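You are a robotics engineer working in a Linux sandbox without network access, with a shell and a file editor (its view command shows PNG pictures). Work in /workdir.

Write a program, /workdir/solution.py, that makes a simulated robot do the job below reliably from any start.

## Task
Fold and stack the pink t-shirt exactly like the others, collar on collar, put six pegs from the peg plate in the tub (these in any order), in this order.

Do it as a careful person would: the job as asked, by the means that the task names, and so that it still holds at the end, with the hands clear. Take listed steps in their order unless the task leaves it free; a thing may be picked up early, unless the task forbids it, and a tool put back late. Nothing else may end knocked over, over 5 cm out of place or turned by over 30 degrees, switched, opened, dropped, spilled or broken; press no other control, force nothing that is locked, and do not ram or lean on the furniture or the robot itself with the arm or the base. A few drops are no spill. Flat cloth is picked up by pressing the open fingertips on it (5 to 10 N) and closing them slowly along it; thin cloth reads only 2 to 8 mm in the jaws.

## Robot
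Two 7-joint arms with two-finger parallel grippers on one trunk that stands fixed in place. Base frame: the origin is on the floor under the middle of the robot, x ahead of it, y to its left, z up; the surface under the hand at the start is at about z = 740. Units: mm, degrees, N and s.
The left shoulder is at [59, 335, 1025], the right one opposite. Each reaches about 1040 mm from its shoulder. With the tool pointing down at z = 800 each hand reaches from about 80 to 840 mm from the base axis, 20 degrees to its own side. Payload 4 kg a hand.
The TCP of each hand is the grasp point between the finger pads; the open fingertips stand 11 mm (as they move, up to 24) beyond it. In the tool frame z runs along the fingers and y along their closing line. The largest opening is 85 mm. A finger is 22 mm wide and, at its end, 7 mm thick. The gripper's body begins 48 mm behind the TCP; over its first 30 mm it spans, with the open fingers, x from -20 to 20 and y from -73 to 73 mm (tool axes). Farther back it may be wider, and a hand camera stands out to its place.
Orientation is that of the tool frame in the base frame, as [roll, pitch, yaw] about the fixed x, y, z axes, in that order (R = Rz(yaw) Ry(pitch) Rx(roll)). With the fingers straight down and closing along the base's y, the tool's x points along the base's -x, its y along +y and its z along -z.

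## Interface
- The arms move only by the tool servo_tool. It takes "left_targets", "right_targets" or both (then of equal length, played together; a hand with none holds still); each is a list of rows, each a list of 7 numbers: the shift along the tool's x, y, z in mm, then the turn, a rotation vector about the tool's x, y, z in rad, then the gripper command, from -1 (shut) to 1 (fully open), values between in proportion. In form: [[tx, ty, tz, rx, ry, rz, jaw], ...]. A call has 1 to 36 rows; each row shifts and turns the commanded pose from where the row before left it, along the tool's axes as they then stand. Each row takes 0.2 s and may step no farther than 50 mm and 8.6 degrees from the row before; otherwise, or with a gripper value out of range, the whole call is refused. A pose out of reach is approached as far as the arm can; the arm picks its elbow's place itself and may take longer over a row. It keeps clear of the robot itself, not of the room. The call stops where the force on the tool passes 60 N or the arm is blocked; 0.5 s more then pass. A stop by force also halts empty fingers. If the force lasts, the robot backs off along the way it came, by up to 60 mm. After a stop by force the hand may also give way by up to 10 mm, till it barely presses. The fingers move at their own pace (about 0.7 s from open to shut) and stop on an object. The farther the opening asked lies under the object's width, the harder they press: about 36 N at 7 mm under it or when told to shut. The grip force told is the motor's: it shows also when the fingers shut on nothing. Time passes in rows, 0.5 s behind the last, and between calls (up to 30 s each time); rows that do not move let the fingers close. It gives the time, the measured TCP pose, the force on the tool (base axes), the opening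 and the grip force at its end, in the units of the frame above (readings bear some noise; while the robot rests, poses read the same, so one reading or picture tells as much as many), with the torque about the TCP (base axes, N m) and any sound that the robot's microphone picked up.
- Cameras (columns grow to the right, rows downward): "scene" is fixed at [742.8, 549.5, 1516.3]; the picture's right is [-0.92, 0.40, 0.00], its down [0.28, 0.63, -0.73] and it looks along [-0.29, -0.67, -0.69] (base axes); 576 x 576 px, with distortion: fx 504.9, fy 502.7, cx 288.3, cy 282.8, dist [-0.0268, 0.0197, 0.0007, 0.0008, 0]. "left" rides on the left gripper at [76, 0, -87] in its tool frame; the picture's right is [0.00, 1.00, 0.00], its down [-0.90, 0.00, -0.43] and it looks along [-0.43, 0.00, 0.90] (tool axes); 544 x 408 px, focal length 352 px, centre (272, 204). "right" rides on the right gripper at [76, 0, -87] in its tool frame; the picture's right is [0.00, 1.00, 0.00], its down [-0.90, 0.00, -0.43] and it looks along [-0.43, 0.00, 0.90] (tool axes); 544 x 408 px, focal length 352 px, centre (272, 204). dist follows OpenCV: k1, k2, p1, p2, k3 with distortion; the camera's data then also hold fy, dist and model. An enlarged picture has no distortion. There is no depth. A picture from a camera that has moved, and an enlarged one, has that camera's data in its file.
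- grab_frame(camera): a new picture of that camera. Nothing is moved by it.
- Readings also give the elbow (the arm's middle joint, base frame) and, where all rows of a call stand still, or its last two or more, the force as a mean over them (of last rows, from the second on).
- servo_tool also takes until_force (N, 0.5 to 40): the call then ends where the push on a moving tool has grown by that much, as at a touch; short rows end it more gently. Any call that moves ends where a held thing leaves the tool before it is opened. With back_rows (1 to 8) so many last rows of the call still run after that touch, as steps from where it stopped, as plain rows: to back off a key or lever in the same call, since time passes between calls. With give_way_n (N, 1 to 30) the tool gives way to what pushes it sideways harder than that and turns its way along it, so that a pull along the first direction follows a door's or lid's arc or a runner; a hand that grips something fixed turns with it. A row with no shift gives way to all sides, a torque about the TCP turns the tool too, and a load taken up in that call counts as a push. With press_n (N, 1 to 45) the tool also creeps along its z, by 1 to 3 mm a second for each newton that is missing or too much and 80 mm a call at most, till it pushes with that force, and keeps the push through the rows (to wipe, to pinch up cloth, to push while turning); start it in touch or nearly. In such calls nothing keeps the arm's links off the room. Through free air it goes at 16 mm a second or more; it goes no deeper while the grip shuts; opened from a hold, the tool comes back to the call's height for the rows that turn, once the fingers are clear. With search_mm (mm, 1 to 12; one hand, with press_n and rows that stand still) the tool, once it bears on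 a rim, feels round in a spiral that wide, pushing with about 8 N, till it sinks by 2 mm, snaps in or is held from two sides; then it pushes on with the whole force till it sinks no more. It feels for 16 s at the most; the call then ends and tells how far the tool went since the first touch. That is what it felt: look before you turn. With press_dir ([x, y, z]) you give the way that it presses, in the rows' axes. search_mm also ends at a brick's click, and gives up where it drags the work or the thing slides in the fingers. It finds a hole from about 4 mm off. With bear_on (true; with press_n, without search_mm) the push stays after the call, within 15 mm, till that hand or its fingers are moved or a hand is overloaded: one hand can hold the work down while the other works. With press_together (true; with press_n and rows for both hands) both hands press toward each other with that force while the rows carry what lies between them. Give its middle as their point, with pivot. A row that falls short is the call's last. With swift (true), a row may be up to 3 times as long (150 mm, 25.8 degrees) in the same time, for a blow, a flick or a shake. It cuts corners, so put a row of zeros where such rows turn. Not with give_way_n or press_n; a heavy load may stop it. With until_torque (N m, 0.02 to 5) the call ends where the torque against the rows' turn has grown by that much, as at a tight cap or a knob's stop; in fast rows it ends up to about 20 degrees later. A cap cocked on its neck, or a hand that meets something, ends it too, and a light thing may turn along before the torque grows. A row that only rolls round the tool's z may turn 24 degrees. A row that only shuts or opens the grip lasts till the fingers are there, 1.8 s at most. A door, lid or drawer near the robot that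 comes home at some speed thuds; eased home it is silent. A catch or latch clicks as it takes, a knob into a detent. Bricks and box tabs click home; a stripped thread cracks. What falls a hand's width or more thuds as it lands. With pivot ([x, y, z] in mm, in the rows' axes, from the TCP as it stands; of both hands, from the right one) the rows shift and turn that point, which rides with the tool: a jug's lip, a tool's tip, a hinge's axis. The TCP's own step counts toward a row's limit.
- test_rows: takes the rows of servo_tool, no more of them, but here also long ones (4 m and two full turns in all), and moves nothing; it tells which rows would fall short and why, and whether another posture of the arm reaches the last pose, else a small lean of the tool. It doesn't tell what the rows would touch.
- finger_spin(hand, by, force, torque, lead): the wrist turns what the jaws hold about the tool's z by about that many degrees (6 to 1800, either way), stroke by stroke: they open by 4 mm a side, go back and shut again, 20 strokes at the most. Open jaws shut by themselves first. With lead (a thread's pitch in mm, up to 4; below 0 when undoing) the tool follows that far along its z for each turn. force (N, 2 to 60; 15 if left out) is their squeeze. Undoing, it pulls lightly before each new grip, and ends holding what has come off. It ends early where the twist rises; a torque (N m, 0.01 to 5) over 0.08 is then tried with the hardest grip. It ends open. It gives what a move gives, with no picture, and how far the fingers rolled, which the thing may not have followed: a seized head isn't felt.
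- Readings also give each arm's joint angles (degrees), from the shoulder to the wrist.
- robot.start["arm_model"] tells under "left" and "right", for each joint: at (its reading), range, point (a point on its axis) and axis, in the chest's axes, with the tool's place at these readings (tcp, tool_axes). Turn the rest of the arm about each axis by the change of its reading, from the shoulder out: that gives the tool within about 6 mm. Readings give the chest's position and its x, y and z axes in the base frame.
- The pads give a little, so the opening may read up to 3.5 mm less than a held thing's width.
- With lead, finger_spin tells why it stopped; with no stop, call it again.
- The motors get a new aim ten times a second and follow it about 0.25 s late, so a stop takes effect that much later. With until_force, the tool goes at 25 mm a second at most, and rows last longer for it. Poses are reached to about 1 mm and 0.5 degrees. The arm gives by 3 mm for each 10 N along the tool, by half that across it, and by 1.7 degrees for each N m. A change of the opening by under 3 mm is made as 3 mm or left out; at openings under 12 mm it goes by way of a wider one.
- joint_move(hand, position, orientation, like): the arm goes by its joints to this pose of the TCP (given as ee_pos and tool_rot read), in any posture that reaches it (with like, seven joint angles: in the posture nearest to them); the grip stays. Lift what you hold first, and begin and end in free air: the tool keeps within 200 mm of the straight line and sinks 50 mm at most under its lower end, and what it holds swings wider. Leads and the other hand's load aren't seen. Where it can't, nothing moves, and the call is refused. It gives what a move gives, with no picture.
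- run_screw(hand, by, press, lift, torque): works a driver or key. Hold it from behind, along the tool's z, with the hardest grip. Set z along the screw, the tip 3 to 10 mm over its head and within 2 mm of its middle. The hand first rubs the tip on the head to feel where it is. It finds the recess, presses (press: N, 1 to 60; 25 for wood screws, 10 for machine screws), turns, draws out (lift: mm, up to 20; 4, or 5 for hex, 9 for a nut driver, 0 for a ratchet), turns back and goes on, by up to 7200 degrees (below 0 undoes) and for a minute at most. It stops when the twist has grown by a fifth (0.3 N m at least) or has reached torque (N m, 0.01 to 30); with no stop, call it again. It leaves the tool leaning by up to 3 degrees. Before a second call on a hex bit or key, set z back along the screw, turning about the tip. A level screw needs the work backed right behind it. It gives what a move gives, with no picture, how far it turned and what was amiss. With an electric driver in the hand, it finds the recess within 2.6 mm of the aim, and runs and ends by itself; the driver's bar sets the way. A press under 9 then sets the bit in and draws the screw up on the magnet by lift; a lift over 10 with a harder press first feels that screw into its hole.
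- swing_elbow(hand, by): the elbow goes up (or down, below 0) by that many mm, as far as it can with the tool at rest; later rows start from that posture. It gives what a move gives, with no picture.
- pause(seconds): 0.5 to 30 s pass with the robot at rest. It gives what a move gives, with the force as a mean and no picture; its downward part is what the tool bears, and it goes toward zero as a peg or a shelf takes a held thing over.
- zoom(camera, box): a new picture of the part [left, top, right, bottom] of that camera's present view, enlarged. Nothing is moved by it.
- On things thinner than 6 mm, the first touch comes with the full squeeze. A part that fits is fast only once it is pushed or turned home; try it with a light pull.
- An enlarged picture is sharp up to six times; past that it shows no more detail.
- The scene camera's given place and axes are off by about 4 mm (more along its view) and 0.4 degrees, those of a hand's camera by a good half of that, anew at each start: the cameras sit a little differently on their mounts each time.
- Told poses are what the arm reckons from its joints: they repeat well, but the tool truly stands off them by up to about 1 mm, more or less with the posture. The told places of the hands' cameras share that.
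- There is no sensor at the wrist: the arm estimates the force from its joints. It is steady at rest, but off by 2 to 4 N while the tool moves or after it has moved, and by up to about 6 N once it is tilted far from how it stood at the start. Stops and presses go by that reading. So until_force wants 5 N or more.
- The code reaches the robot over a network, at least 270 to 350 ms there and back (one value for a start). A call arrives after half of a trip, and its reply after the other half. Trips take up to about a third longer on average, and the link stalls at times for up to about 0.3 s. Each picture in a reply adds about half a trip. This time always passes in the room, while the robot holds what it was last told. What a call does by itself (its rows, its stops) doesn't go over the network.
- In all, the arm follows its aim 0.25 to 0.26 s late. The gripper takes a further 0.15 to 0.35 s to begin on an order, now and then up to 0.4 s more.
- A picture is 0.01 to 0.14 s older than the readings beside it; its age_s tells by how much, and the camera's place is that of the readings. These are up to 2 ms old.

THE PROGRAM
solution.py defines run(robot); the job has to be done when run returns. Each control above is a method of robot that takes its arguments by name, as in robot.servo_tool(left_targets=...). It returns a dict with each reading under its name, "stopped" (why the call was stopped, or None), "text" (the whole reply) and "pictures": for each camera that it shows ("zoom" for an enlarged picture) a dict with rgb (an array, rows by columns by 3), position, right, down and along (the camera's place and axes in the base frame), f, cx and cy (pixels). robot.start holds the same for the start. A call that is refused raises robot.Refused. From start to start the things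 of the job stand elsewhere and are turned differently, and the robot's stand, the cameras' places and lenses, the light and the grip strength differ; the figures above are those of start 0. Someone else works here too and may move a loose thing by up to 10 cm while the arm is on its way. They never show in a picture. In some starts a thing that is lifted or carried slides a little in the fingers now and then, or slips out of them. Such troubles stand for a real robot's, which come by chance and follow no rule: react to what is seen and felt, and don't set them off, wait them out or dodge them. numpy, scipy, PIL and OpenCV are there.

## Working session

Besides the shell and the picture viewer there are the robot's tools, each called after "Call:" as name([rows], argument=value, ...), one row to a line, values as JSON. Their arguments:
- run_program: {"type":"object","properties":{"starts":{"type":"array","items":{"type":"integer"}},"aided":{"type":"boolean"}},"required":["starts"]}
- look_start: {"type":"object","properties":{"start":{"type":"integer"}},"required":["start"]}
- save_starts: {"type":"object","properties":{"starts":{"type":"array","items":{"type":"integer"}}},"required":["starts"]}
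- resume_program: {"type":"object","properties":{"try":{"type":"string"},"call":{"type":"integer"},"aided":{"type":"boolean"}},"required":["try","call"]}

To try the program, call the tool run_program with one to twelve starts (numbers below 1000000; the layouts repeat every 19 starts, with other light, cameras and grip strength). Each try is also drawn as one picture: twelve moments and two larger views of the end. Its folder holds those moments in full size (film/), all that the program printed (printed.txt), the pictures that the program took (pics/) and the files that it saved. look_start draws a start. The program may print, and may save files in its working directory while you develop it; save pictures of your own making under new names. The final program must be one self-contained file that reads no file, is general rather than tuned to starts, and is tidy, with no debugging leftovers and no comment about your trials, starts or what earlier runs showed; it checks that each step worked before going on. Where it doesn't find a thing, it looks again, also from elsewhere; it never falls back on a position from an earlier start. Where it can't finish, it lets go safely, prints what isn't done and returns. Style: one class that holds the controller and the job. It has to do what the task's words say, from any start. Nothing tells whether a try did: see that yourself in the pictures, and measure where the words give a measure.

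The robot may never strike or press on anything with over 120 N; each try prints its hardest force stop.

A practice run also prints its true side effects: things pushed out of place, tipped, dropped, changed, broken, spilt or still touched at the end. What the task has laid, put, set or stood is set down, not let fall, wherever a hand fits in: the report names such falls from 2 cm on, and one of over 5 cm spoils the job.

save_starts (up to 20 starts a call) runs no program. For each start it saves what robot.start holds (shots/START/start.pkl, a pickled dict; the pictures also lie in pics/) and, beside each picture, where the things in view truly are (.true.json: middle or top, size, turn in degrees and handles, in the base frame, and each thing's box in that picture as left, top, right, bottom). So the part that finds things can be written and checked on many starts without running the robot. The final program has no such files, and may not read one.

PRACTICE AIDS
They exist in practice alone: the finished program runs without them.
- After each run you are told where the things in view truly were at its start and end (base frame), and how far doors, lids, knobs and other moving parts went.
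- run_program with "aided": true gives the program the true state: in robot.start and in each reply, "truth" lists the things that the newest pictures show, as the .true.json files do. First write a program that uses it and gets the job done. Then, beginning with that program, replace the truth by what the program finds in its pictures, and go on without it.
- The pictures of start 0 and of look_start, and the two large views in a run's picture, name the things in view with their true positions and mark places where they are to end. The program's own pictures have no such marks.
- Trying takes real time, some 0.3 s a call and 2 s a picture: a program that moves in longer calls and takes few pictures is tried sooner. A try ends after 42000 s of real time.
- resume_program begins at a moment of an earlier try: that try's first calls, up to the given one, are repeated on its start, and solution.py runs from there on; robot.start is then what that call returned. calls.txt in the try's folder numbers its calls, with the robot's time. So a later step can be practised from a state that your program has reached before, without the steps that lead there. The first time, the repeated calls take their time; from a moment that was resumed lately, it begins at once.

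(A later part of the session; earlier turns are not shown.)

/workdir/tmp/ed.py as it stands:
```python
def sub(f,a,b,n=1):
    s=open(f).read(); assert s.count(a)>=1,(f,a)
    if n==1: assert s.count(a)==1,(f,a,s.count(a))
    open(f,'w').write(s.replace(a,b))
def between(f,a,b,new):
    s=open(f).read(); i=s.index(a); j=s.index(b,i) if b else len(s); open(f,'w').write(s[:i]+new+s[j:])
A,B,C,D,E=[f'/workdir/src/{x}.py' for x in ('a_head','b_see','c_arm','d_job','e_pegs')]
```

Call:
run_program(starts=[190,191,192,193,194,195,198,199,200,204,205,207], aided=true)

```text
start 190: the program ran to its end; ended at 87 s after 30 calls; force stops 0; side effects: child tee is still touched; picture: runs/017_start190/film.png
truly, at the start (base frame, mm): pink t-shirt middle [868.0, -22.0, 772.0], its own corners (two of the hem, then the upper outer ends) [[947.0, -19.0, 741.0], [875.0, -26.0, 741.0], [820.0, 78.0, 741.0], [922.0, -100.0, 741.0]], the middle of its top edge [784.0, 2.0, 745.0], 20% lying open; peg middle [449.0, 68.0, 752.0], turned -159.0 degrees; tub top [640.0, 22.0, 744.0], turned -6.0 degrees; peg middle [443.0, 107.0, 752.0], turned 18.0 degrees; peg middle [497.0, -35.0, 752.0], turned 21.0 degrees; peg middle [476.0, -3.0, 752.0], turned -161.0 degrees; peg middle [470.0, 36.0, 752.0], turned 25.0 degrees; peg middle [422.0, 140.0, 752.0], turned -156.0 degrees; grooved post middle [600.0, 315.0, 829.0], turned -90.0 degrees; peg plate middle [460.0, 52.0, 745.0], turned -159.0 degrees; tub middle [640.0, 22.0, 778.0], turned -6.0 degrees; grooved post middle [600.0, 365.0, 829.0], turned -90.0 degrees; top frame middle [400.0, 320.0, 745.0], turned -90.0 degrees; corner knob middle [520.0, 310.0, 752.0], turned -90.0 degrees; corner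 knob middle [520.0, 365.0, 752.0], turned -90.0 degrees; grooved post middle [600.0, 415.0, 829.0], turned -90.0 degrees
truly, at the end (base frame, mm): pink t-shirt middle [628.0, -320.0, 1025.0], its own corners (two of the hem, then the upper outer ends) [[667.0, -488.0, 862.0], [629.0, -276.0, 782.0], [664.0, -168.0, 973.0], [632.0, -454.0, 1136.0]], the middle of its top edge [595.0, -226.0, 1156.0], 15% lying open; peg middle [449.0, 68.0, 752.0], turned -159.0 degrees; tub top [640.0, 22.0, 744.0], turned -6.0 degrees; peg middle [443.0, 107.0, 752.0], turned 18.0 degrees; peg middle [497.0, -35.0, 752.0], turned 21.0 degrees; peg middle [476.0, -3.0, 752.0], turned -161.0 degrees; peg middle [470.0, 36.0, 752.0], turned 25.0 degrees; peg middle [422.0, 140.0, 752.0], turned -156.0 degrees; leaflet middle [869.0, -390.0, 873.0], turned -90.0 degrees; tub middle [640.0, 22.0, 778.0], turned -6.0 degrees
EXC

start 191: the program ran to its end; ended at 460 s after 164 calls; force stops 0; side effects: none; picture: runs/017_start191/film.png
truly, at the start (base frame, mm): pink t-shirt middle [765.0, -65.0, 772.0], its own corners (two of the hem, then the upper outer ends) [[844.0, -64.0, 741.0], [771.0, -69.0, 741.0], [719.0, 36.0, 741.0], [817.0, -144.0, 741.0]], the middle of its top edge [682.0, -39.0, 745.0], 21% lying open; peg middle [393.0, -45.0, 752.0], turned -165.0 degrees; tub top [590.0, -16.0, 744.0], turned -11.0 degrees; peg middle [389.0, -6.0, 752.0], turned 18.0 degrees; peg middle [412.0, -79.0, 752.0], turned 21.0 degrees; peg middle [365.0, 66.0, 752.0], turned 16.0 degrees; peg middle [345.0, 100.0, 752.0], turned -162.0 degrees; peg middle [369.0, 27.0, 752.0], turned -158.0 degrees; grooved post middle [550.0, 315.0, 829.0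], turned -90.0 degrees; grooved post middle [550.0, 365.0, 829.0], turned -90.0 degrees; corner knob middle [470.0, 310.0, 752.0], turned -90.0 degrees; top frame middle [350.0, 320.0, 745.0], turned -90.0 degrees; grooved post middle [550.0, 415.0, 829.0], turned -90.0 degrees; corner knob middle [470.0, 365.0, 752.0], turned -90.0 degrees; peg plate middle [379.0, 10.0, 745.0], turned 18.0 degrees; tub middle [590.0, -16.0, 778.0], turned -11.0 degrees
truly, at the end (base frame, mm): pink t-shirt middle [413.0, -692.0, 805.0], its own corners (two of the hem, then the upper outer ends) [[496.0, -655.0, 787.0], [484.0, -768.0, 787.0], [468.0, -712.0, 806.0], [448.0, -738.0, 792.0]], the middle of its top edge [513.0, -734.0, 791.0], 24% lying open; peg middle [595.0, -23.0, 752.0], turned 0.0 degrees; tub top [593.0, -12.0, 744.0], turned -9.0 degrees; peg middle [590.0, -3.0, 752.0], turned 178.0 degrees; peg middle [599.0, -14.0, 768.0], turned 67.0 degrees; peg middle [581.0, -7.0, 768.0], turned -116.0 degrees; peg middle [597.0, -24.0, 784.0], turned -4.0 degrees; peg middle [593.0, -2.0, 784.0], turned 170.0 degrees; grooved post middle [550.0, 415.0, 829.0], turned -90.0 degrees; grooved post middle [550.0, 365.0, 829.0], turned -90.0 degrees; grooved post middle [550.0, 315.0, 829.0], turned -90.0 degrees; corner knob middle [470.0, 420.0, 752.0], turned -90.0 degrees; corner knob middle [470.0, 365.0, 752.0], turned -90.0 degrees; corner knob middle [470.0, 310.0, 752.0], turned -90.0 degrees

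start 192: the program ran to its end; ended at 463 s after 178 calls; force stops 0; side effects: none; picture: runs/017_start192/film.png
truly, at the start (base frame, mm): pink t-shirt middle [784.0, 12.0, 772.0], its own corners (two of the hem, then the upper outer ends) [[863.0, 19.0, 741.0], [791.0, 9.0, 741.0], [732.0, 109.0, 741.0], [842.0, -63.0, 741.0]], the middle of its top edge [700.0, 32.0, 745.0], 21% lying open; peg middle [317.0, -100.0, 752.0], turned -17.0 degrees; tub top [597.0, 16.0, 744.0], turned 7.0 degrees; peg middle [348.0, 10.0, 752.0], turned 164.0 degrees; peg middle [374.0, 81.0, 752.0], turned 160.0 degrees; peg middle [323.0, -62.0, 752.0], turned 157.0 degrees; peg middle [343.0, -29.0, 752.0], turned -20.0 degrees; peg middle [368.0, 43.0, 752.0], turned -22.0 degrees; grooved post middle [550.0, 315.0, 829.0], turned -90.0 degrees; grooved post middle [550.0, 365.0, 829.0], turned -90.0 degrees; corner knob middle [470.0, 310.0, 752.0], turned -90.0 degrees; grooved post middle [550.0, 415.0, 829.0], turned -90.0 degrees; corner knob middle [470.0, 365.0, 752.0], turned -90.0 degrees; tub middle [597.0, 16.0, 778.0], turned 7.0 degrees; top frame middle [350.0, 320.0, 745.0], turned -90.0 degrees; corner knob middle [470.0, 420.0, 752.0], turned -90.0 degrees
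truly, at the end (base frame, mm): pink t-shirt middle [397.0, -626.0, 798.0], its own corners (two of the hem, then the upper outer ends) [[475.0, -544.0, 746.0], [455.0, -729.0, 791.0], [476.0, -664.0, 801.0], [413.0, -628.0, 805.0]], the middle of its top edge [528.0, -626.0, 787.0], 31% lying open; peg middle [591.0, 9.0, 752.0], turned -63.0 degrees; tub top [597.0, 14.0, 744.0], turned 8.0 degrees; peg middle [610.0, 24.0, 753.0], turned 127.0 degrees; peg middle [599.0, -1.0, 768.0], turned 1.0 degrees; peg middle [599.0, 17.0, 769.0], turned -179.0 degrees; peg middle [586.0, 2.0, 784.0], turned -60.0 degrees; peg middle [607.0, 17.0, 786.0], turned 114.0 degrees; folded blue t-shirt middle [433.0, -645.0, 775.0], turned -113.0 degrees; folded yellow t-shirt middle [442.0, -640.0, 754.0], turned -115.0 degrees; clothes tray middle [440.0, -643.0, 746.0], turned -114.0 degrees

start 193: the program ran to its end; ended at 207 s after 66 calls; force stops 0; side effects: none; picture: runs/017_start193/film.png
truly, at the start (base frame, mm): pink t-shirt middle [829.0, 50.0, 772.0], its own corners (two of the hem, then the upper outer ends) [[908.0, 52.0, 741.0], [835.0, 46.0, 741.0], [782.0, 150.0, 741.0], [881.0, -29.0, 741.0]], the middle of its top edge [746.0, 75.0, 745.0], 20% lying open; peg middle [448.0, -13.0, 752.0], turned 7.0 degrees; tub top [640.0, 90.0, 744.0], turned 3.0 degrees; peg middle [452.0, -88.0, 752.0], turned 3.0 degrees; peg middle [434.0, 101.0, 752.0], turned -174.0 degrees; peg middle [438.0, 25.0, 752.0], turned -177.0 degrees; peg middle [442.0, -51.0, 752.0], turned -179.0 degrees; peg middle [444.0, 63.0, 752.0], turned 0.0 degrees; grooved post middle [600.0, 365.0, 829.0], turned -90.0 degrees; grooved post middle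 [600.0, 415.0, 829.0], turned -90.0 degrees; corner knob middle [520.0, 360.0, 752.0], turned -90.0 degrees; grooved post middle [600.0, 465.0, 829.0], turned -90.0 degrees; top frame middle [400.0, 370.0, 745.0], turned -90.0 degrees; corner knob middle [520.0, 415.0, 752.0], turned -90.0 degrees; tub middle [640.0, 90.0, 778.0], turned 3.0 degrees; peg plate middle [443.0, 6.0, 745.0], turned -177.0 degrees
truly, at the end (base frame, mm): pink t-shirt middle [462.0, -416.0, 750.0], its own corners (two of the hem, then the upper outer ends) [[348.0, -618.0, 756.0], [351.0, -477.0, 756.0], [555.0, -406.0, 758.0], [513.0, -325.0, 759.0]], the middle of its top edge [619.0, -294.0, 742.0], 50% lying open; peg middle [448.0, -13.0, 752.0], turned 7.0 degrees; tub top [640.0, 90.0, 744.0], turned 3.0 degrees; peg middle [452.0, -88.0, 752.0], turned 3.0 degrees; peg middle [434.0, 101.0, 752.0], turned -174.0 degrees; peg middle [438.0, 25.0, 752.0], turned -177.0 degrees; peg middle [442.0, -51.0, 752.0], turned -179.0 degrees; peg middle [444.0, 63.0, 752.0], turned 0.0 degrees; folded blue t-shirt middle [511.0, -666.0, 775.0], turned -97.0 degrees; clothes tray middle [494.0, -652.0, 746.0], turned -101.0 degrees; folded yellow t-shirt middle [513.0, -666.0, 754.0], turned -101.0 degrees
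EXC

start 194: the program ran to its end; ended at 238 s after 68 calls; force stops 0; side effects: none; picture: runs/017_start194/film.png
truly, at the start (base frame, mm): pink t-shirt middle [737.0, 227.0, 772.0], its own corners (two of the hem, then the upper outer ends) [[816.0, 216.0, 741.0], [743.0, 222.0, 741.0], [708.0, 333.0, 741.0], [776.0, 140.0, 741.0]], the middle of its top edge [659.0, 265.0, 745.0], 21% lying open; peg middle [352.0, 322.0, 752.0], turned 167.0 degrees; tub top [537.0, 312.0, 744.0], turned -1.0 degrees; peg middle [335.0, 248.0, 752.0], turned 171.0 degrees; peg middle [318.0, 174.0, 752.0], turned 164.0 degrees; peg middle [334.0, 209.0, 752.0], turned -13.0 degrees; peg middle [351.0, 283.0, 752.0], turned -15.0 degrees; peg middle [317.0, 135.0, 752.0], turned -10.0 degrees; grooved post middle [500.0, 565.0, 829.0], turned -90.0 degrees; grooved post middle [500.0, 615.0, 829.0], turned -90.0 degrees; grooved post middle [500.0, 665.0, 829.0], turned -90.0 degrees; corner knob middle [420.0, 560.0, 752.0], turned -90.0 degrees; tub middle [537.0, 312.0, 778.0], turned -1.0 degrees; corner knob middle [420.0, 615.0, 752.0], turned -90.0 degrees; top frame middle [300.0, 570.0, 745.0], turned -90.0 degrees; corner knob middle [420.0, 670.0, 752.0], turned -90.0 degrees
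truly, at the end (base frame, mm): pink t-shirt middle [430.0, -86.0, 750.0], its own corners (two of the hem, then the upper outer ends) [[239.0, -143.0, 766.0], [260.0, -51.0, 750.0], [537.0, -136.0, 754.0], [534.0, -23.0, 759.0]], the middle of its top edge [621.0, -55.0, 742.0], 42% lying open; peg middle [352.0, 322.0, 752.0], turned 167.0 degrees; tub top [537.0, 312.0, 744.0], turned -1.0 degrees; peg middle [335.0, 248.0, 752.0], turned 171.0 degrees; peg middle [318.0, 174.0, 752.0], turned 164.0 degrees; peg middle [334.0, 209.0, 752.0], turned -13.0 degrees; peg middle [351.0, 283.0, 752.0], turned -15.0 degrees; peg middle [317.0, 135.0, 752.0], turned -10.0 degrees; clothes tray middle [371.0, -429.0, 746.0], turned -84.0 degrees; peg plate middle [335.0, 228.0, 745.0], turned -13.0 degrees; tub middle [537.0, 312.0, 778.0], turned -1.0 degrees
EXC

start 195: the program ran to its end; ended at 267 s after 80 calls; force stops 0; side effects: none; picture: runs/017_start195/film.png
truly, at the start (base frame, mm): pink t-shirt middle [833.0, 338.0, 772.0], its own corners (two of the hem, then the upper outer ends) [[913.0, 337.0, 741.0], [840.0, 334.0, 741.0], [791.0, 440.0, 741.0], [883.0, 258.0, 741.0]], the middle of its top edge [751.0, 367.0, 745.0], 20% lying open; peg middle [414.0, 311.0, 752.0], turned -168.0 degrees; peg middle [378.0, 459.0, 752.0], turned -163.0 degrees; peg middle [413.0, 350.0, 752.0], turned 18.0 degrees; peg middle [395.0, 424.0, 752.0], turned 11.0 degrees; peg middle [431.0, 276.0, 752.0], turned 14.0 degrees; peg middle [396.0, 385.0, 752.0], turned -166.0 degrees; peg plate middle [405.0, 367.0, 745.0], turned -166.0 degrees; top frame middle [400.0, 670.0, 745.0], turned -90.0 degrees
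truly, at the end (base frame, mm): pink t-shirt middle [476.0, -114.0, 749.0], its own corners (two of the hem, then the upper outer ends) [[362.0, -259.0, 752.0], [351.0, -196.0, 762.0], [583.0, -106.0, 750.0], [516.0, -27.0, 766.0]], the middle of its top edge [642.0, -8.0, 742.0], 48% lying open; peg middle [414.0, 311.0, 752.0], turned -168.0 degrees; tub top [643.0, 406.0, 744.0], turned -13.0 degrees; peg middle [378.0, 459.0, 752.0], turned -163.0 degrees; peg middle [413.0, 350.0, 752.0], turned 18.0 degrees; peg middle [395.0, 424.0, 752.0], turned 11.0 degrees; peg middle [431.0, 276.0, 752.0], turned 14.0 degrees; peg middle [396.0, 385.0, 752.0], turned -166.0 degrees; folded blue t-shirt middle [492.0, -398.0, 775.0], turned -112.0 degrees; folded yellow t-shirt middle [501.0, -394.0, 754.0], turned -115.0 degrees; clothes tray middle [499.0, -396.0, 746.0], turned -113.0 degrees; napkin middle [795.0, -400.0, 767.0], its own corners [[794.0, -436.0, 740.0], [844.0, -398.0, 741.0], [762.0, -273.0, 749.0], [694.0, -382.0, 740.0]], 22% lying open
EXC

start 198: the program ran to its end; ended at 114 s after 35 calls; force stops 0; side effects: child tee is still touched; picture: runs/017_start198/film.png
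truly, at the start (base frame, mm): pink t-shirt middle [839.0, 165.0, 772.0], its own corners (two of the hem, then the upper outer ends) [[915.0, 188.0, 741.0], [847.0, 163.0, 741.0], [768.0, 250.0, 741.0], [911.0, 103.0, 741.0]], the middle of its top edge [752.0, 168.0, 745.0], 20% lying open; peg middle [440.0, 227.0, 752.0], turned 164.0 degrees; tub top [643.0, 143.0, 744.0], turned 10.0 degrees; peg middle [414.0, 155.0, 752.0], turned 157.0 degrees; peg middle [409.0, 117.0, 752.0], turned -17.0 degrees; peg middle [460.0, 260.0, 752.0], turned -22.0 degrees; peg middle [465.0, 298.0, 752.0], turned 160.0 degrees; peg middle [434.0, 188.0, 752.0], turned -20.0 degrees; grooved post middle [600.0, 465.0, 829.0], turned -90.0 degrees; grooved post middle [600.0, 515.0, 829.0], turned -90.0 degrees; grooved post middle [600.0, 565.0, 829.0], turned -90.0 degrees; corner knob middle [520.0, 460.0, 752.0], turned -90.0 degrees; corner knob middle [520.0, 515.0, 752.0], turned -90.0 degrees; top frame middle [400.0, 470.0, 745.0], turned -90.0 degrees; corner knob middle [520.0, 570.0, 752.0], turned -90.0 degrees; peg plate middle [437.0, 208.0, 745.0], turned -20.0 degrees
truly, at the end (base frame, mm): pink t-shirt middle [476.0, -143.0, 748.0], its own corners (two of the hem, then the upper outer ends) [[330.0, -292.0, 765.0], [360.0, -60.0, 777.0], [575.0, -57.0, 741.0], [604.0, -331.0, 748.0]], the middle of its top edge [664.0, -112.0, 742.0], 68% lying open; peg middle [440.0, 227.0, 752.0], turned 164.0 degrees; tub top [643.0, 143.0, 744.0], turned 10.0 degrees; peg middle [414.0, 155.0, 752.0], turned 157.0 degrees; peg middle [409.0, 117.0, 752.0], turned -17.0 degrees; peg middle [460.0, 260.0, 752.0], turned -22.0 degrees; peg middle [465.0, 298.0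, 752.0], turned 160.0 degrees; peg middle [434.0, 188.0, 752.0], turned -20.0 degrees; peg plate middle [437.0, 208.0, 745.0], turned -20.0 degrees; tub middle [643.0, 143.0, 778.0], turned 10.0 degrees
EXC

start 199: the program ran to its end; ended at 472 s after 182 calls; force stops 0; side effects: none; picture: runs/017_start199/film.png
truly, at the start (base frame, mm): pink t-shirt middle [794.0, 75.0, 772.0], its own corners (two of the hem, then the upper outer ends) [[873.0, 68.0, 741.0], [800.0, 71.0, 741.0], [759.0, 180.0, 741.0], [837.0, -9.0, 741.0]], the middle of its top edge [714.0, 110.0, 745.0], 21% lying open; peg middle [371.0, 106.0, 752.0], turned -12.0 degrees; tub top [591.0, 47.0, 744.0], turned 4.0 degrees; peg middle [345.0, -6.0, 752.0], turned 169.0 degrees; peg middle [347.0, -45.0, 752.0], turned -9.0 degrees; peg middle [359.0, 30.0, 752.0], turned -5.0 degrees; peg middle [369.0, 144.0, 752.0], turned 174.0 degrees; peg middle [357.0, 69.0, 752.0], turned 171.0 degrees; grooved post middle [550.0, 415.0, 829.0], turned -90.0 degrees; grooved post middle [550.0, 465.0, 829.0], turned -90.0 degrees; corner knob middle [470.0, 410.0, 752.0], turned -90.0 degrees; grooved post middle [550.0, 515.0, 829.0], turned -90.0 degrees; corner knob middle [470.0, 465.0, 752.0], turned -90.0 degrees; tub middle [591.0, 47.0, 778.0], turned 4.0 degrees; top frame middle [350.0, 420.0, 745.0], turned -90.0 degrees; peg plate middle [358.0, 50.0, 745.0], turned 171.0 degrees
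truly, at the end (base frame, mm): pink t-shirt middle [358.0, -672.0, 801.0], its own corners (two of the hem, then the upper outer ends) [[454.0, -571.0, 788.0], [425.0, -719.0, 802.0], [411.0, -638.0, 805.0], [392.0, -702.0, 814.0]], the middle of its top edge [470.0, -649.0, 787.0], 27% lying open; peg middle [579.0, 39.0, 752.0], turned -65.0 degrees; tub top [584.0, 44.0, 744.0], turned 5.0 degrees; peg middle [593.0, 52.0, 753.0], turned 117.0 degrees; peg middle [586.0, 30.0, 768.0], turned 1.0 degrees; peg middle [586.0, 48.0, 769.0], turned -179.0 degrees; peg middle [569.0, 32.0, 785.0], turned -57.0 degrees; peg middle [592.0, 46.0, 786.0], turned 114.0 degrees; folded blue t-shirt middle [386.0, -676.0, 775.0], turned -86.0 degrees

start 200: the program ran to its end; ended at 450 s after 172 calls; force stops 0; side effects: none; picture: runs/017_start200/film.png
truly, at the start (base frame, mm): pink t-shirt middle [749.0, 424.0, 772.0], its own corners (two of the hem, then the upper outer ends) [[828.0, 428.0, 741.0], [755.0, 420.0, 741.0], [700.0, 523.0, 741.0], [803.0, 346.0, 741.0]], the middle of its top edge [665.0, 448.0, 745.0], 21% lying open; peg middle [369.0, 451.0, 752.0], turned -33.0 degrees; tub top [552.0, 426.0, 744.0], turned 1.0 degrees; peg middle [292.0, 320.0, 752.0], turned -30.0 degrees; peg middle [331.0, 385.0, 752.0], turned -26.0 degrees; peg middle [305.0, 357.0, 752.0], turned 148.0 degrees; peg middle [382.0, 488.0, 752.0], turned 153.0 degrees; peg middle [343.0, 422.0, 752.0], turned 150.0 degrees; leaflet middle [769.0, 60.0, 873.0], turned -90.0 degrees; tub middle [552.0, 426.0, 778.0], turned 1.0 degrees; peg plate middle [337.0, 404.0, 745.0], turned 150.0 degrees; folded blue t-shirt middle [364.0, -213.0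, 775.0], turned -89.0 degrees; grooved post middle [500.0, 765.0, 829.0], turned -90.0 degrees; folded yellow t-shirt middle [374.0, -209.0, 754.0], turned -91.0 degrees; clothes tray middle [370.0, -208.0, 746.0], turned -90.0 degrees; grooved post middle [500.0, 815.0, 829.0], turned -90.0 degrees
truly, at the end (base frame, mm): pink t-shirt middle [349.0, -217.0, 802.0], its own corners (two of the hem, then the upper outer ends) [[428.0, -130.0, 790.0], [438.0, -245.0, 790.0], [394.0, -168.0, 818.0], [398.0, -264.0, 807.0]], the middle of its top edge [463.0, -244.0, 787.0], 27% lying open; peg middle [561.0, 415.0, 752.0], turned -24.0 degrees; tub top [558.0, 422.0, 744.0], turned 2.0 degrees; peg middle [565.0, 432.0, 753.0], turned 160.0 degrees; peg middle [570.0, 412.0, 768.0], turned 47.0 degrees; peg middle [556.0, 422.0, 770.0], turned -133.0 degrees; peg middle [557.0, 405.0, 785.0], turned -16.0 degrees; peg middle [566.0, 430.0, 787.0], turned 150.0 degrees; folded blue t-shirt middle [369.0, -221.0, 775.0], turned -89.0 degrees; folded yellow t-shirt middle [379.0, -216.0, 754.0], turned -91.0 degrees; clothes tray middle [374.0, -216.0, 746.0], turned -90.0 degrees

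start 204: the program ran to its end; ended at 507 s after 186 calls; force stops 0; side effects: none; picture: runs/017_start204/film.png
truly, at the start (base frame, mm): pink t-shirt middle [864.0, 110.0, 772.0], its own corners (two of the hem, then the upper outer ends) [[943.0, 112.0, 741.0], [870.0, 106.0, 741.0], [818.0, 210.0, 741.0], [916.0, 31.0, 741.0]], the middle of its top edge [781.0, 135.0, 745.0], 20% lying open; peg middle [497.0, 196.0, 752.0], turned 135.0 degrees; tub top [646.0, 44.0, 744.0], turned -8.0 degrees; peg middle [443.0, 142.0, 752.0], turned 139.0 degrees; peg middle [389.0, 88.0, 752.0], turned 132.0 degrees; peg middle [368.0, 56.0, 752.0], turned -42.0 degrees; peg middle [422.0, 109.0, 752.0], turned -45.0 degrees; peg middle [475.0, 163.0, 752.0], turned -47.0 degrees; grooved post middle [600.0, 415.0, 829.0], turned -90.0 degrees; grooved post middle [600.0, 465.0, 829.0], turned -90.0 degrees; corner knob middle [520.0, 410.0, 752.0], turned -90.0 degrees; peg plate middle [432.0, 126.0, 745.0], turned -45.0 degrees; top frame middle [400.0, 420.0, 745.0], turned -90.0 degrees; corner knob middle [520.0, 465.0, 752.0], turned -90.0 degrees; grooved post middle [600.0, 515.0, 829.0], turned -90.0 degrees; corner knob middle [520.0, 520.0, 752.0], turned -90.0 degrees
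truly, at the end (base frame, mm): pink t-shirt middle [433.0, -638.0, 799.0], its own corners (two of the hem, then the upper outer ends) [[529.0, -550.0, 780.0], [511.0, -722.0, 796.0], [467.0, -611.0, 814.0], [467.0, -652.0, 799.0]], the middle of its top edge [547.0, -688.0, 787.0], 31% lying open; peg middle [637.0, 30.0, 752.0], turned -64.0 degrees; tub top [644.0, 38.0, 744.0], turned -10.0 degrees; peg middle [655.0, 45.0, 752.0], turned 119.0 degrees; peg middle [646.0, 27.0, 768.0], turned 6.0 degrees; peg middle [645.0, 47.0, 768.0], turned -174.0 degrees; peg middle [632.0, 30.0, 784.0], turned -64.0 degrees; peg middle [650.0, 43.0, 784.0], turned 117.0 degrees; folded blue t-shirt middle [457.0, -645.0, 775.0], turned -104.0 degrees; folded yellow t-shirt middle [467.0, -645.0, 754.0], turned -107.0 degrees; clothes tray middle [463.0, -641.0, 746.0], turned -105.0 degrees

start 205: the program ran to its end; ended at 477 s after 175 calls; force stops 0; side effects: none; picture: runs/017_start205/film.png
truly, at the start (base frame, mm): pink t-shirt middle [903.0, 108.0, 772.0], its own corners (two of the hem, then the upper outer ends) [[982.0, 100.0, 741.0], [909.0, 104.0, 741.0], [870.0, 214.0, 741.0], [944.0, 23.0, 741.0]], the middle of its top edge [823.0, 144.0, 745.0], 21% lying open; peg middle [420.0, 172.0, 752.0], turned 41.0 degrees; tub top [690.0, 128.0, 744.0], turned -9.0 degrees; peg middle [524.0, 62.0, 752.0], turned 46.0 degrees; peg middle [472.0, 117.0, 752.0], turned 43.0 degrees; peg middle [388.0, 195.0, 752.0], turned -137.0 degrees; peg middle [492.0, 84.0, 752.0], turned -140.0 degrees; peg middle [440.0, 139.0, 752.0], turned -133.0 degrees; grooved post middle [650.0, 415.0, 829.0], turned -90.0 degrees; top frame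 middle [450.0, 420.0, 745.0], turned -90.0 degrees; grooved post middle [650.0, 465.0, 829.0], turned -90.0 degrees; corner knob middle [570.0, 410.0, 752.0], turned -90.0 degrees; corner knob middle [570.0, 465.0, 752.0], turned -90.0 degrees; grooved post middle [650.0, 515.0, 829.0], turned -90.0 degrees; peg plate middle [456.0, 128.0, 745.0], turned 43.0 degrees; corner knob middle [570.0, 520.0, 752.0], turned -90.0 degrees
truly, at the end (base frame, mm): pink t-shirt middle [491.0, -593.0, 803.0], its own corners (two of the hem, then the upper outer ends) [[560.0, -491.0, 804.0], [554.0, -627.0, 797.0], [562.0, -595.0, 805.0], [518.0, -643.0, 807.0]], the middle of its top edge [616.0, -569.0, 787.0], 28% lying open; peg middle [682.0, 116.0, 752.0], turned -57.0 degrees; tub top [687.0, 122.0, 744.0], turned -10.0 degrees; peg middle [696.0, 133.0, 753.0], turned 132.0 degrees; peg middle [690.0, 104.0, 768.0], turned 12.0 degrees; peg middle [686.0, 121.0, 769.0], turned -168.0 degrees; peg middle [674.0, 109.0, 784.0], turned -53.0 degrees; peg middle [693.0, 133.0, 784.0], turned 127.0 degrees; folded blue t-shirt middle [510.0, -590.0, 775.0], turned -85.0 degrees

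start 207: the program ran to its end; ended at 263 s after 79 calls; force stops 0; side effects: clothes tray was pushed out of place; picture: runs/017_start207/film.png
truly, at the start (base frame, mm): pink t-shirt middle [892.0, 7.0, 772.0], its own corners (two of the hem, then the upper outer ends) [[967.0, 33.0, 741.0], [899.0, 5.0, 741.0], [816.0, 87.0, 741.0], [966.0, -52.0, 741.0]], the middle of its top edge [805.0, 5.0, 745.0], 21% lying open; peg middle [496.0, -32.0, 752.0], turned 130.0 degrees; peg middle [470.0, -61.0, 752.0], turned -54.0 degrees; peg middle [408.0, -105.0, 752.0], turned -51.0 degrees; peg middle [558.0, 12.0, 752.0], turned 126.0 degrees; peg middle [531.0, -16.0, 752.0], turned -56.0 degrees; peg middle [434.0, -77.0, 752.0], turned 123.0 degrees; peg plate middle [483.0, -47.0, 745.0], turned -54.0 degrees; top frame middle [450.0, 320.0, 745.0], turned -90.0 degrees; grooved post middle [650.0, 315.0, 829.0], turned -90.0 degrees; corner knob middle [570.0, 310.0, 752.0], turned -90.0 degrees; grooved post middle [650.0, 365.0, 829.0], turned -90.0 degrees; tub middle [703.0, 63.0, 778.0], turned -1.0 degrees; corner knob middle [570.0, 365.0, 752.0], turned -90.0 degrees; grooved post middle [650.0, 415.0, 829.0], turned -90.0 degrees; corner knob middle [570.0, 420.0, 752.0], turned -90.0 degrees
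truly, at the end (base frame, mm): pink t-shirt middle [490.0, -538.0, 804.0], its own corners (two of the hem, then the upper outer ends) [[415.0, -567.0, 796.0], [408.0, -475.0, 793.0], [437.0, -591.0, 808.0], [471.0, -489.0, 802.0]], the middle of its top edge [375.0, -508.0, 787.0], 25% lying open; peg middle [496.0, -32.0, 752.0], turned 130.0 degrees; tub top [703.0, 63.0, 744.0], turned -1.0 degrees; peg middle [470.0, -61.0, 752.0], turned -54.0 degrees; peg middle [408.0, -105.0, 752.0], turned -51.0 degrees; peg middle [558.0, 12.0, 752.0], turned 126.0 degrees; peg middle [531.0, -16.0, 752.0], turned -56.0 degrees; peg middle [434.0, -77.0, 752.0], turned 123.0 degrees; folded blue t-shirt middle [460.0, -541.0, 775.0], turned 81.0 degrees; folded yellow t-shirt middle [450.0, -538.0, 754.0], turned 79.0 degrees; clothes tray middle [454.0, -545.0, 746.0], turned 80.0 degrees; leaflet middle [919.0, -390.0, 873.0], turned -90.0 degrees; peg plate middle [483.0, -47.0, 745.0], turned -54.0 degrees
EXC
```

```bash
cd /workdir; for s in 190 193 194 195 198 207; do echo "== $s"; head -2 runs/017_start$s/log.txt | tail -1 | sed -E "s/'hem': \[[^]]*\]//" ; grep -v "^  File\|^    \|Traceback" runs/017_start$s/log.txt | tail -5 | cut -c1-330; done
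```

```text
== 190
{, 'both': 1}
 28 1062 t 81.6 se retry.spread_by.pinch |l 501 -203 771 F 2 -1 4 o2.5 J 36 -24 7 -99 |r 510 -377 770 F -1 0 -2 o4.0 J -5 7 -11 -6 stopped in row 9 (left hand): the held thing left the tool; the commanded pose is now the measured o
 29 1122 t 82.9 se retry.spread_by.pinch |l 501 -203 770 F 2 0 12 o2.5 J 36 -24 7 -99 |r 510 -377 769 F 0 1 13 o4.0 J -5 7 -10 -5 
 30 1253 t 86.5 se retry.spread_by.lay_with_ |l 588 -166 1173 F 2 -14 3 o2.5 J 46 -10 24 -100 |r 618 -433 1184 F -1 15 0 o4.0 J -19 5 -24 7 stopped in row 11 (left hand): the arm was blocked; the commanded pose is now the measured one
job.Mishap: the arm met something

== 193
{, 'both': 0, 'dv': 45, 'hk': 20, 'tcomb': 20, 'top': 40, 'tbias': 0.5}
> track [-2 0.35 0.25]
> edges [91 95 97 101 138]
 66 2466 t206.4 se retry.fold_in_h.pinch_nea.pinch |l 283 -405 959 F 0 -1 -1 o40.0 J 69 -19 34 -44 |r 363 -588 956 F -2 1 1 o40.0 J -17 45 -24 4  left hand ou:row 16 (row 16: the arm would meet the other arm; short by 41.0 mm and 3.0 degrees)
job.Mishap: a place was out of reach

== 194
{, 'both': 1, 'tcomb': 20, 'top': 40, 'tbias': 0.5}
 66 2517 t232.1 se retry.fold_in_h.pinch_nea.pinch |l 271 -43 785 F -1 -2 -1 o40.0 J 29 -27 2 35 |r 237 -190 783 F -5 4 -2 o40.0 J 121 135 9 120 
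 67 2610 t235.6 se retry.fold_in_h.pinch_nea.pinch |l 283 -42 767 F 1 0 13 o4.8 J 28 -26 3 36 |r 245 -190 763 F -2 2 12 o0.0 J 123 138 8 124 
 68 2699 t238.3 se retry.fold_in_h.pinch_nea.pinch.confirm_g.let_go |l 280 -41 821 F -2 -1 0 o40.3 J 24 -31 3 33 |r 245 -188 819 F -4 3 -3 o40.0 J 120 129 4 119 
job.Miss: the fingers caught nothing

== 195
{, 'both': 0, 'dv': 45, 'hk': 20}
 78 3063 t260.1 se retry.fold_in_h.pinch_nea.pinch |l 294 -131 785 F -2 0 0 o40.3 J -92 -143 -120 107 |r 377 -234 786 F 1 1 2 o40.0 J -4 2 -33 156 
 79 3162 t263.4 se retry.fold_in_h.pinch_nea.pinch |l 300 -127 767 F -4 0 10 o0.0 J -92 -140 -125 111 |r 386 -229 768 F -2 1 17 o5.0 J -4 0 -34 156 
 80 3266 t266.9 se retry.fold_in_h.pinch_nea.pinch.confirm_g.let_go |l 300 -125 821 F -2 2 -1 o40.0 J -98 -150 -111 103 |r 385 -230 822 F 1 -1 -1 o40.0 J -3 2 -31 151 
job.Miss: the fingers caught nothing

== 198
{, 'both': 1}
 33 1518 t105.9 se retry.turn_over.lay_with_ |l 726 -40 1227 F 0 -17 2 o4.8 J 25 -36 47 92 |r 734 -300 1232 F -1 15 0 o3.7 J 4 7 -6 -44 
 34 1658 t110.9 se retry.turn_over.lay_with_ |l 314 -43 778 F 2 -20 1 o4.8 J 30 -38 42 43 |r 315 -308 773 F -1 20 0 o3.2 J 4 1 -7 -41 
 35 1739 t114.2 se retry.turn_over.lay_with_.let_go |l 318 -55 784 F 2 0 2 o40.5 J 30 -38 43 43 |r 317 -303 775 F -1 1 1 o40.7 J 2 -1 -8 -40  left hand ou:row 1 (row 1: the arm can't take that pose from this posture; short by 0.0 mm and 5.0 degrees)
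job.Mishap: a place was out of reach

== 207
{, 'both': 1, 'taper': 14, 'tcomb': 20, 'top': 40, 'tbias': 0.5}
 77 PIC p16_stack C 309 -557 887, 340 -473 850, 300 -578 922, 315 -474 928, 293 -511 831, 315 -517 957 top1058 open0.08
 78 3388 t258.3 se stack.retry.<lambda>.transfer |l 556 -474 816 F 1 -2 4 o7.2 J 40 -48 -5 79 |r 555 -609 825 F 0 2 3 o7.7 J -27 17 -17 -61 
 79 3573 t263.2 se stack.retry.<lambda>.transfer.let_go |l 580 -465 842 F 2 0 1 o32.0 J 39 -46 -4 77 |r 574 -622 845 F 0 0 0 o31.7 J -32 -4 0 -68  right hand o:row 5 (row 5: joint 6 at its end (1 is at the shoulder); short by 11.0 mm and 0.0 degrees)
job.Mishap: a place was out of reach
```

```bash
cd /workdir && PER=3 python3 mm.py 017 'do_shirt:2,see_shirt:2,retry:0,retry:1' 2.6; ls runs/017_start191/*.pkl | xargs -n1 basename | tr '\n' ' '; ls runs/017_start192/*.pkl | xargs -n1 basename | tr '\n' ' '
```

```text
p00_survey.pkl p01_survey.pkl p02_survey.pkl p03_survey.pkl p04_survey.pkl p05_survey.pkl p06_draw_out_heap.pkl p07_see_shirt.pkl p08_see_shirt.pkl p09_see_shirt.pkl p10_retry.pkl p11_retry.pkl p12_stack.pkl p13_stack.pkl p14_stack.pkl p15_stack.pkl p16_stack.pkl p17_stack.pkl p18_stack.pkl p19_do_pegs.pkl p20_do_pegs.pkl p21_do_pegs.pkl p22_do_pegs.pkl p23_do_pegs.pkl p24_do_pegs.pkl p25_do_pegs.pkl p26_do_pegs.pkl p27_do_pegs.pkl p28_do_pegs.pkl p29_do_pegs.pkl p30_do_pegs.pkl p31_do_pegs.pkl p32_do_pegs.pkl p33_do_pegs.pkl p34_do_pegs.pkl p00_survey.pkl p01_survey.pkl p02_survey.pkl p03_survey.pkl p04_survey.pkl p05_draw_out_heap.pkl p06_see_shirt.pkl p07_see_shirt.pkl p08_see_shirt.pkl p09_retry.pkl p10_retry.pkl p11_retry.pkl p12_retry.pkl p13_stack.pkl p14_stack.pkl p15_stack.pkl p16_stack.pkl p17_stack.pkl p18_stack.pkl p19_stack.pkl p20_dev.pkl p21_do_pegs.pkl p22_do_pegs.pkl p23_do_pegs.pkl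 p24_do_pegs.pkl p25_do_pegs.pkl p26_do_pegs.pkl p27_do_pegs.pkl p28_do_pegs.pkl p29_do_pegs.pkl p30_do_pegs.pkl p31_do_pegs.pkl p32_do_pegs.pkl p33_do_pegs.pkl p34_do_pegs.pkl p35_do_pegs.pkl p36_do_pegs.pkl 
```

```bash
cd /workdir && PER=2 B='(-260,260,-30,470)' python3 mm.py 017 'see_shirt:2,retry:0,retry:1,retry:3' 2.3 192 193 195 199 204 205; cp tmp/v.png tmp/v1.png;  PER=3 B='(-260,260,-30,470)' python3 mm.py 017 'see_shirt:2,retry:0,retry:1' 2.6 191 194 200 207; python3 - <<'E'
import cv2,numpy as np
a=cv2.imread('/workdir/tmp/v1.png'); b=cv2.imread('/workdir/tmp/v.png'); W=max(a.shape[1],b.shape[1])
cv2.imwrite('/workdir/tmp/v.png',np.vstack([np.pad(x,((0,0),(0,W-x.shape[1]),(0,0))) for x in(a,b)]))
E
for s in 191 194 200 207 192 193 195 199 204 205; do echo $s $(grep -h "^> fit\|^> edges" runs/017_start$s/log.txt | cut -c3-); done
```

```text
191 fit [-10 -6 -3] 7 edges [89 89 89 87 60] edges [93 84 72 58 51]
194 fit [-3 -6 -0.71] 6 edges [80 81 77 56 65] edges [95 93 89 78 63]
200 fit [-13 3 -0.57] 7 edges [66 66 66 58 38] edges [99 98 94 76 83]
207 fit [-10 -13 -3] 5 edges [83 82 82 82 67] edges [96 90 83 63 49]
192 fit [-8 -5 -3] 7 edges [171 198 164 121 86] edges [90 93 101 105 87] edges [155 228 191 110 102] edges [83 85 85 98 104]
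193 fit [-15 2 -2] 5 edges [183 246 199 126 70] edges [76 80 78 84 67] edges [161 237 196 143 158] edges [91 95 97 101 138]
195 fit [-23 -8 -0.78] 6 edges [179 237 195 118 81] edges [86 88 88 92 79] edges [163 235 198 140 141] edges [82 84 82 93 31]
199 fit [4 3 0.50] 9 edges [182 189 150 113 82] edges [84 88 91 92 78] edges [152 231 198 150 77] edges [90 91 90 100 75]
204 fit [-9 -12 -3] 10 edges [160 220 182 110 85] edges [87 91 96 99 84] edges [115 201 170 142 102] edges [94 97 103 108 105]
205 fit [-6 -8 -2] 8 edges [190 183 156 144 86] edges [89 92 95 97 83] edges [176 239 200 149 149] edges [85 85 86 97 80]
```

View /workdir/tmp/v.png

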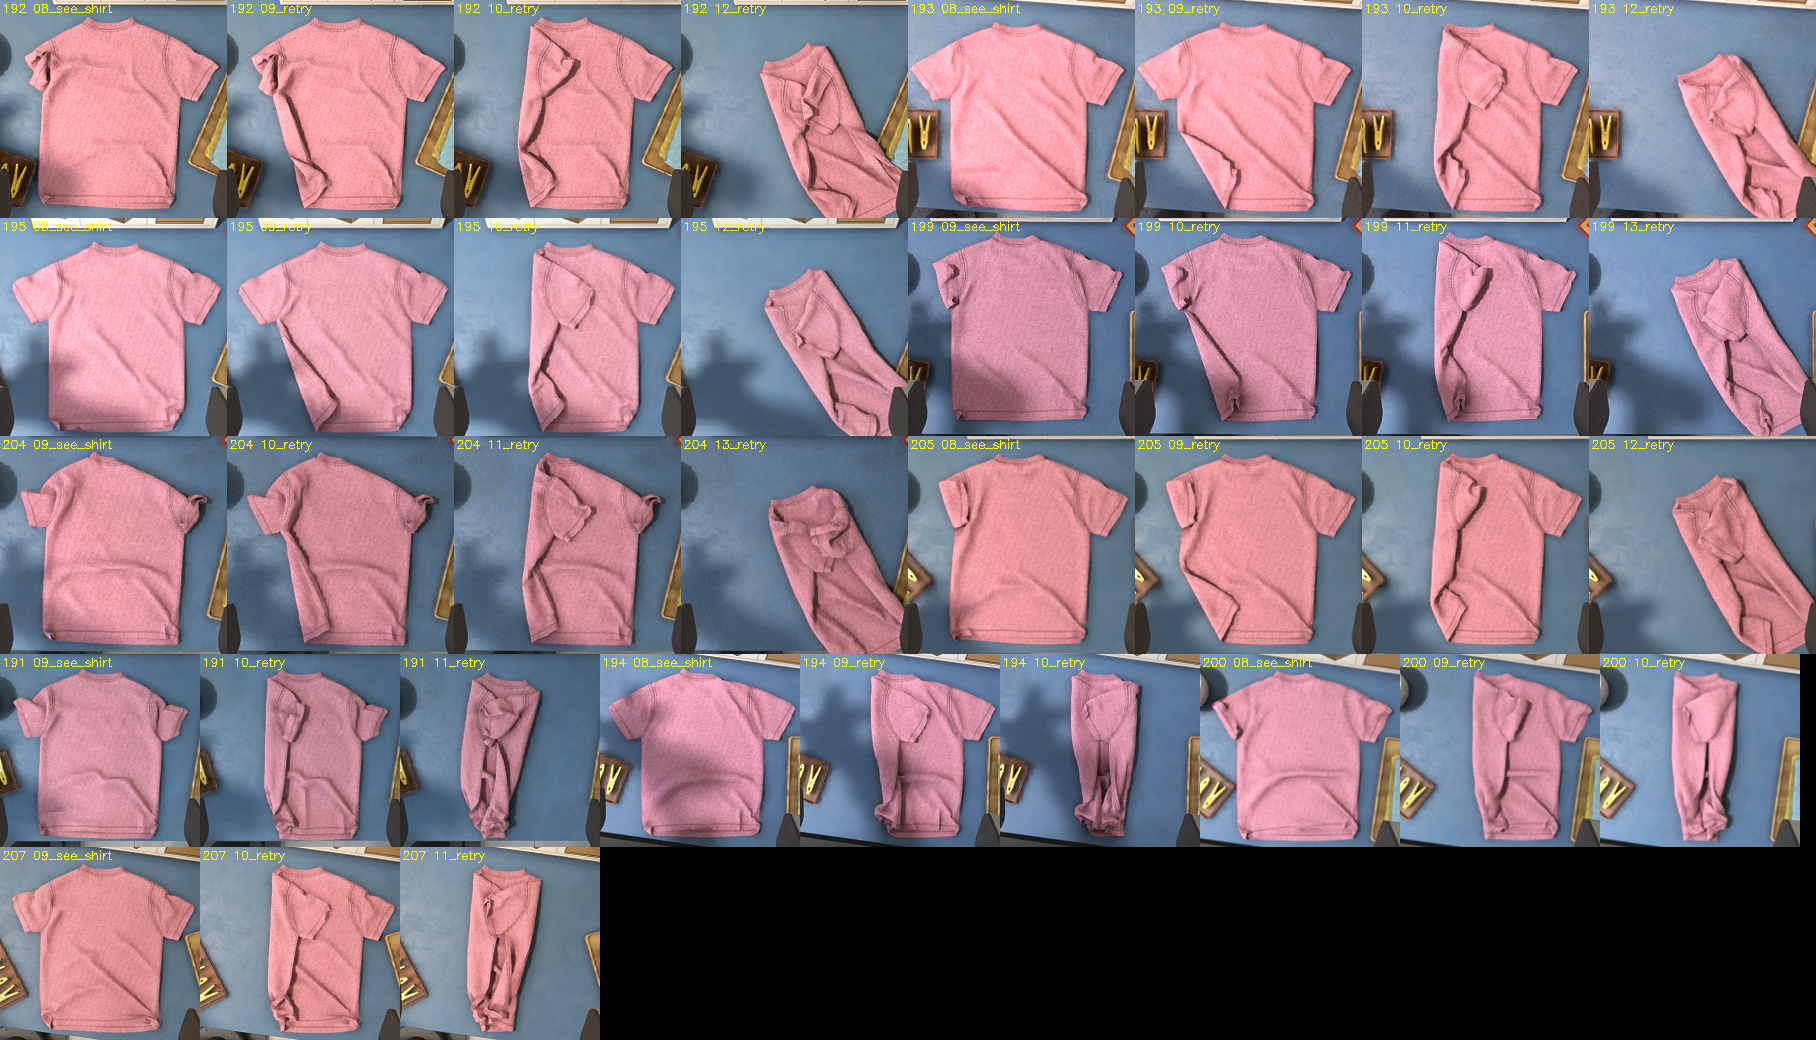

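```bash
cd /workdir && PER=2 B='(-150,150,-20,470)' python3 mm.py 017 'retry:0,retry:1,stack:1' 1.0 191 194 200 207; cp tmp/v.png tmp/v1.png; for s in 191 194 200 207; do echo $s $(grep -h "^> held\|^> half\|^> packet\|^> stacked\|^> transfer" runs/017_start$s/log.txt | cut -c3- | sed 's/0\.00/0/g'); done
```

```text
191 held right 168 103 [-8 0 -0] end [-8 2 45] line 84 held left 118 397 [-93 -2 -42] end [-93 -2 -45] line 73 held right -193 103 [4 0 0] end [4 -0.91 -24] line 85 held left -139 393 [-92 -2 -42] end [-92 -2 -45] line 74 half [[56 349] [-54 364]] 0.99 draw 0 packet [552 -329 166] [180 214] in frame [-92 2] [90 224] packet [549 -331 169] [180 215] in frame [-92 2] [91 224] transfer [[53 67] [-56 82]] turn 22 stacked [401 -558 -169] [[-5 18] [-1.46 -20]] fill 0.84 stacked [436 -695 -8] [[-4 16] [-3 -23]] fill 0.85
194 held right 209 113 [2 0 0] end [2 -6 45] line 84 held left 122 387 [-83 2 -16] end [-83 -2 -41] line 79 held right -209 109 [13 0 0] end [13 3 -24] line 90 held left -139 394 [-83 6 -48] end [-83 6 -45] line 85
200 held left 184 86 [42 0 0] end [42 -3 24] line 84 held right 135 396 [97 -6 48] end [97 -6 45] line 73 held left -213 107 [13 0 0] end [13 6 -45] line 92 held right -123 392 [107 -11 34] end [107 -6 45] line 81 half [[40 369] [-76 383]] -16 draw 0 packet [532 118 184] [172 211] in frame [-105 4] [72 216] packet [531 119 185] [171 211] in frame [-104 4] [71 216] transfer [[55 88] [-54 88]] turn -4 stacked [402 -220 -180] [[13 8] [-6 -9]] fill 0.84 stacked [369 -222 -359] [[14 8] [-7 -9]] fill 0.85
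207 held right 204 110 [-0.32 0 -0] end [-0.32 -4 45] line 84 held left 113 388 [-85 4 -42] end [-85 4 -45] line 73 held right -207 110 [11 0 0] end [11 2 -24] line 88 held left -149 386 [-85 4 -42] end [-85 4 -45] line 77 half [[64 371] [-45 407]] -5 draw 0 packet [667 -330 184] [179 215] in frame [-96 10] [84 226] packet [667 -329 184] [179 215] in frame [-95 10] [85 225] transfer [[59 81] [-50 79]] turn -12
```

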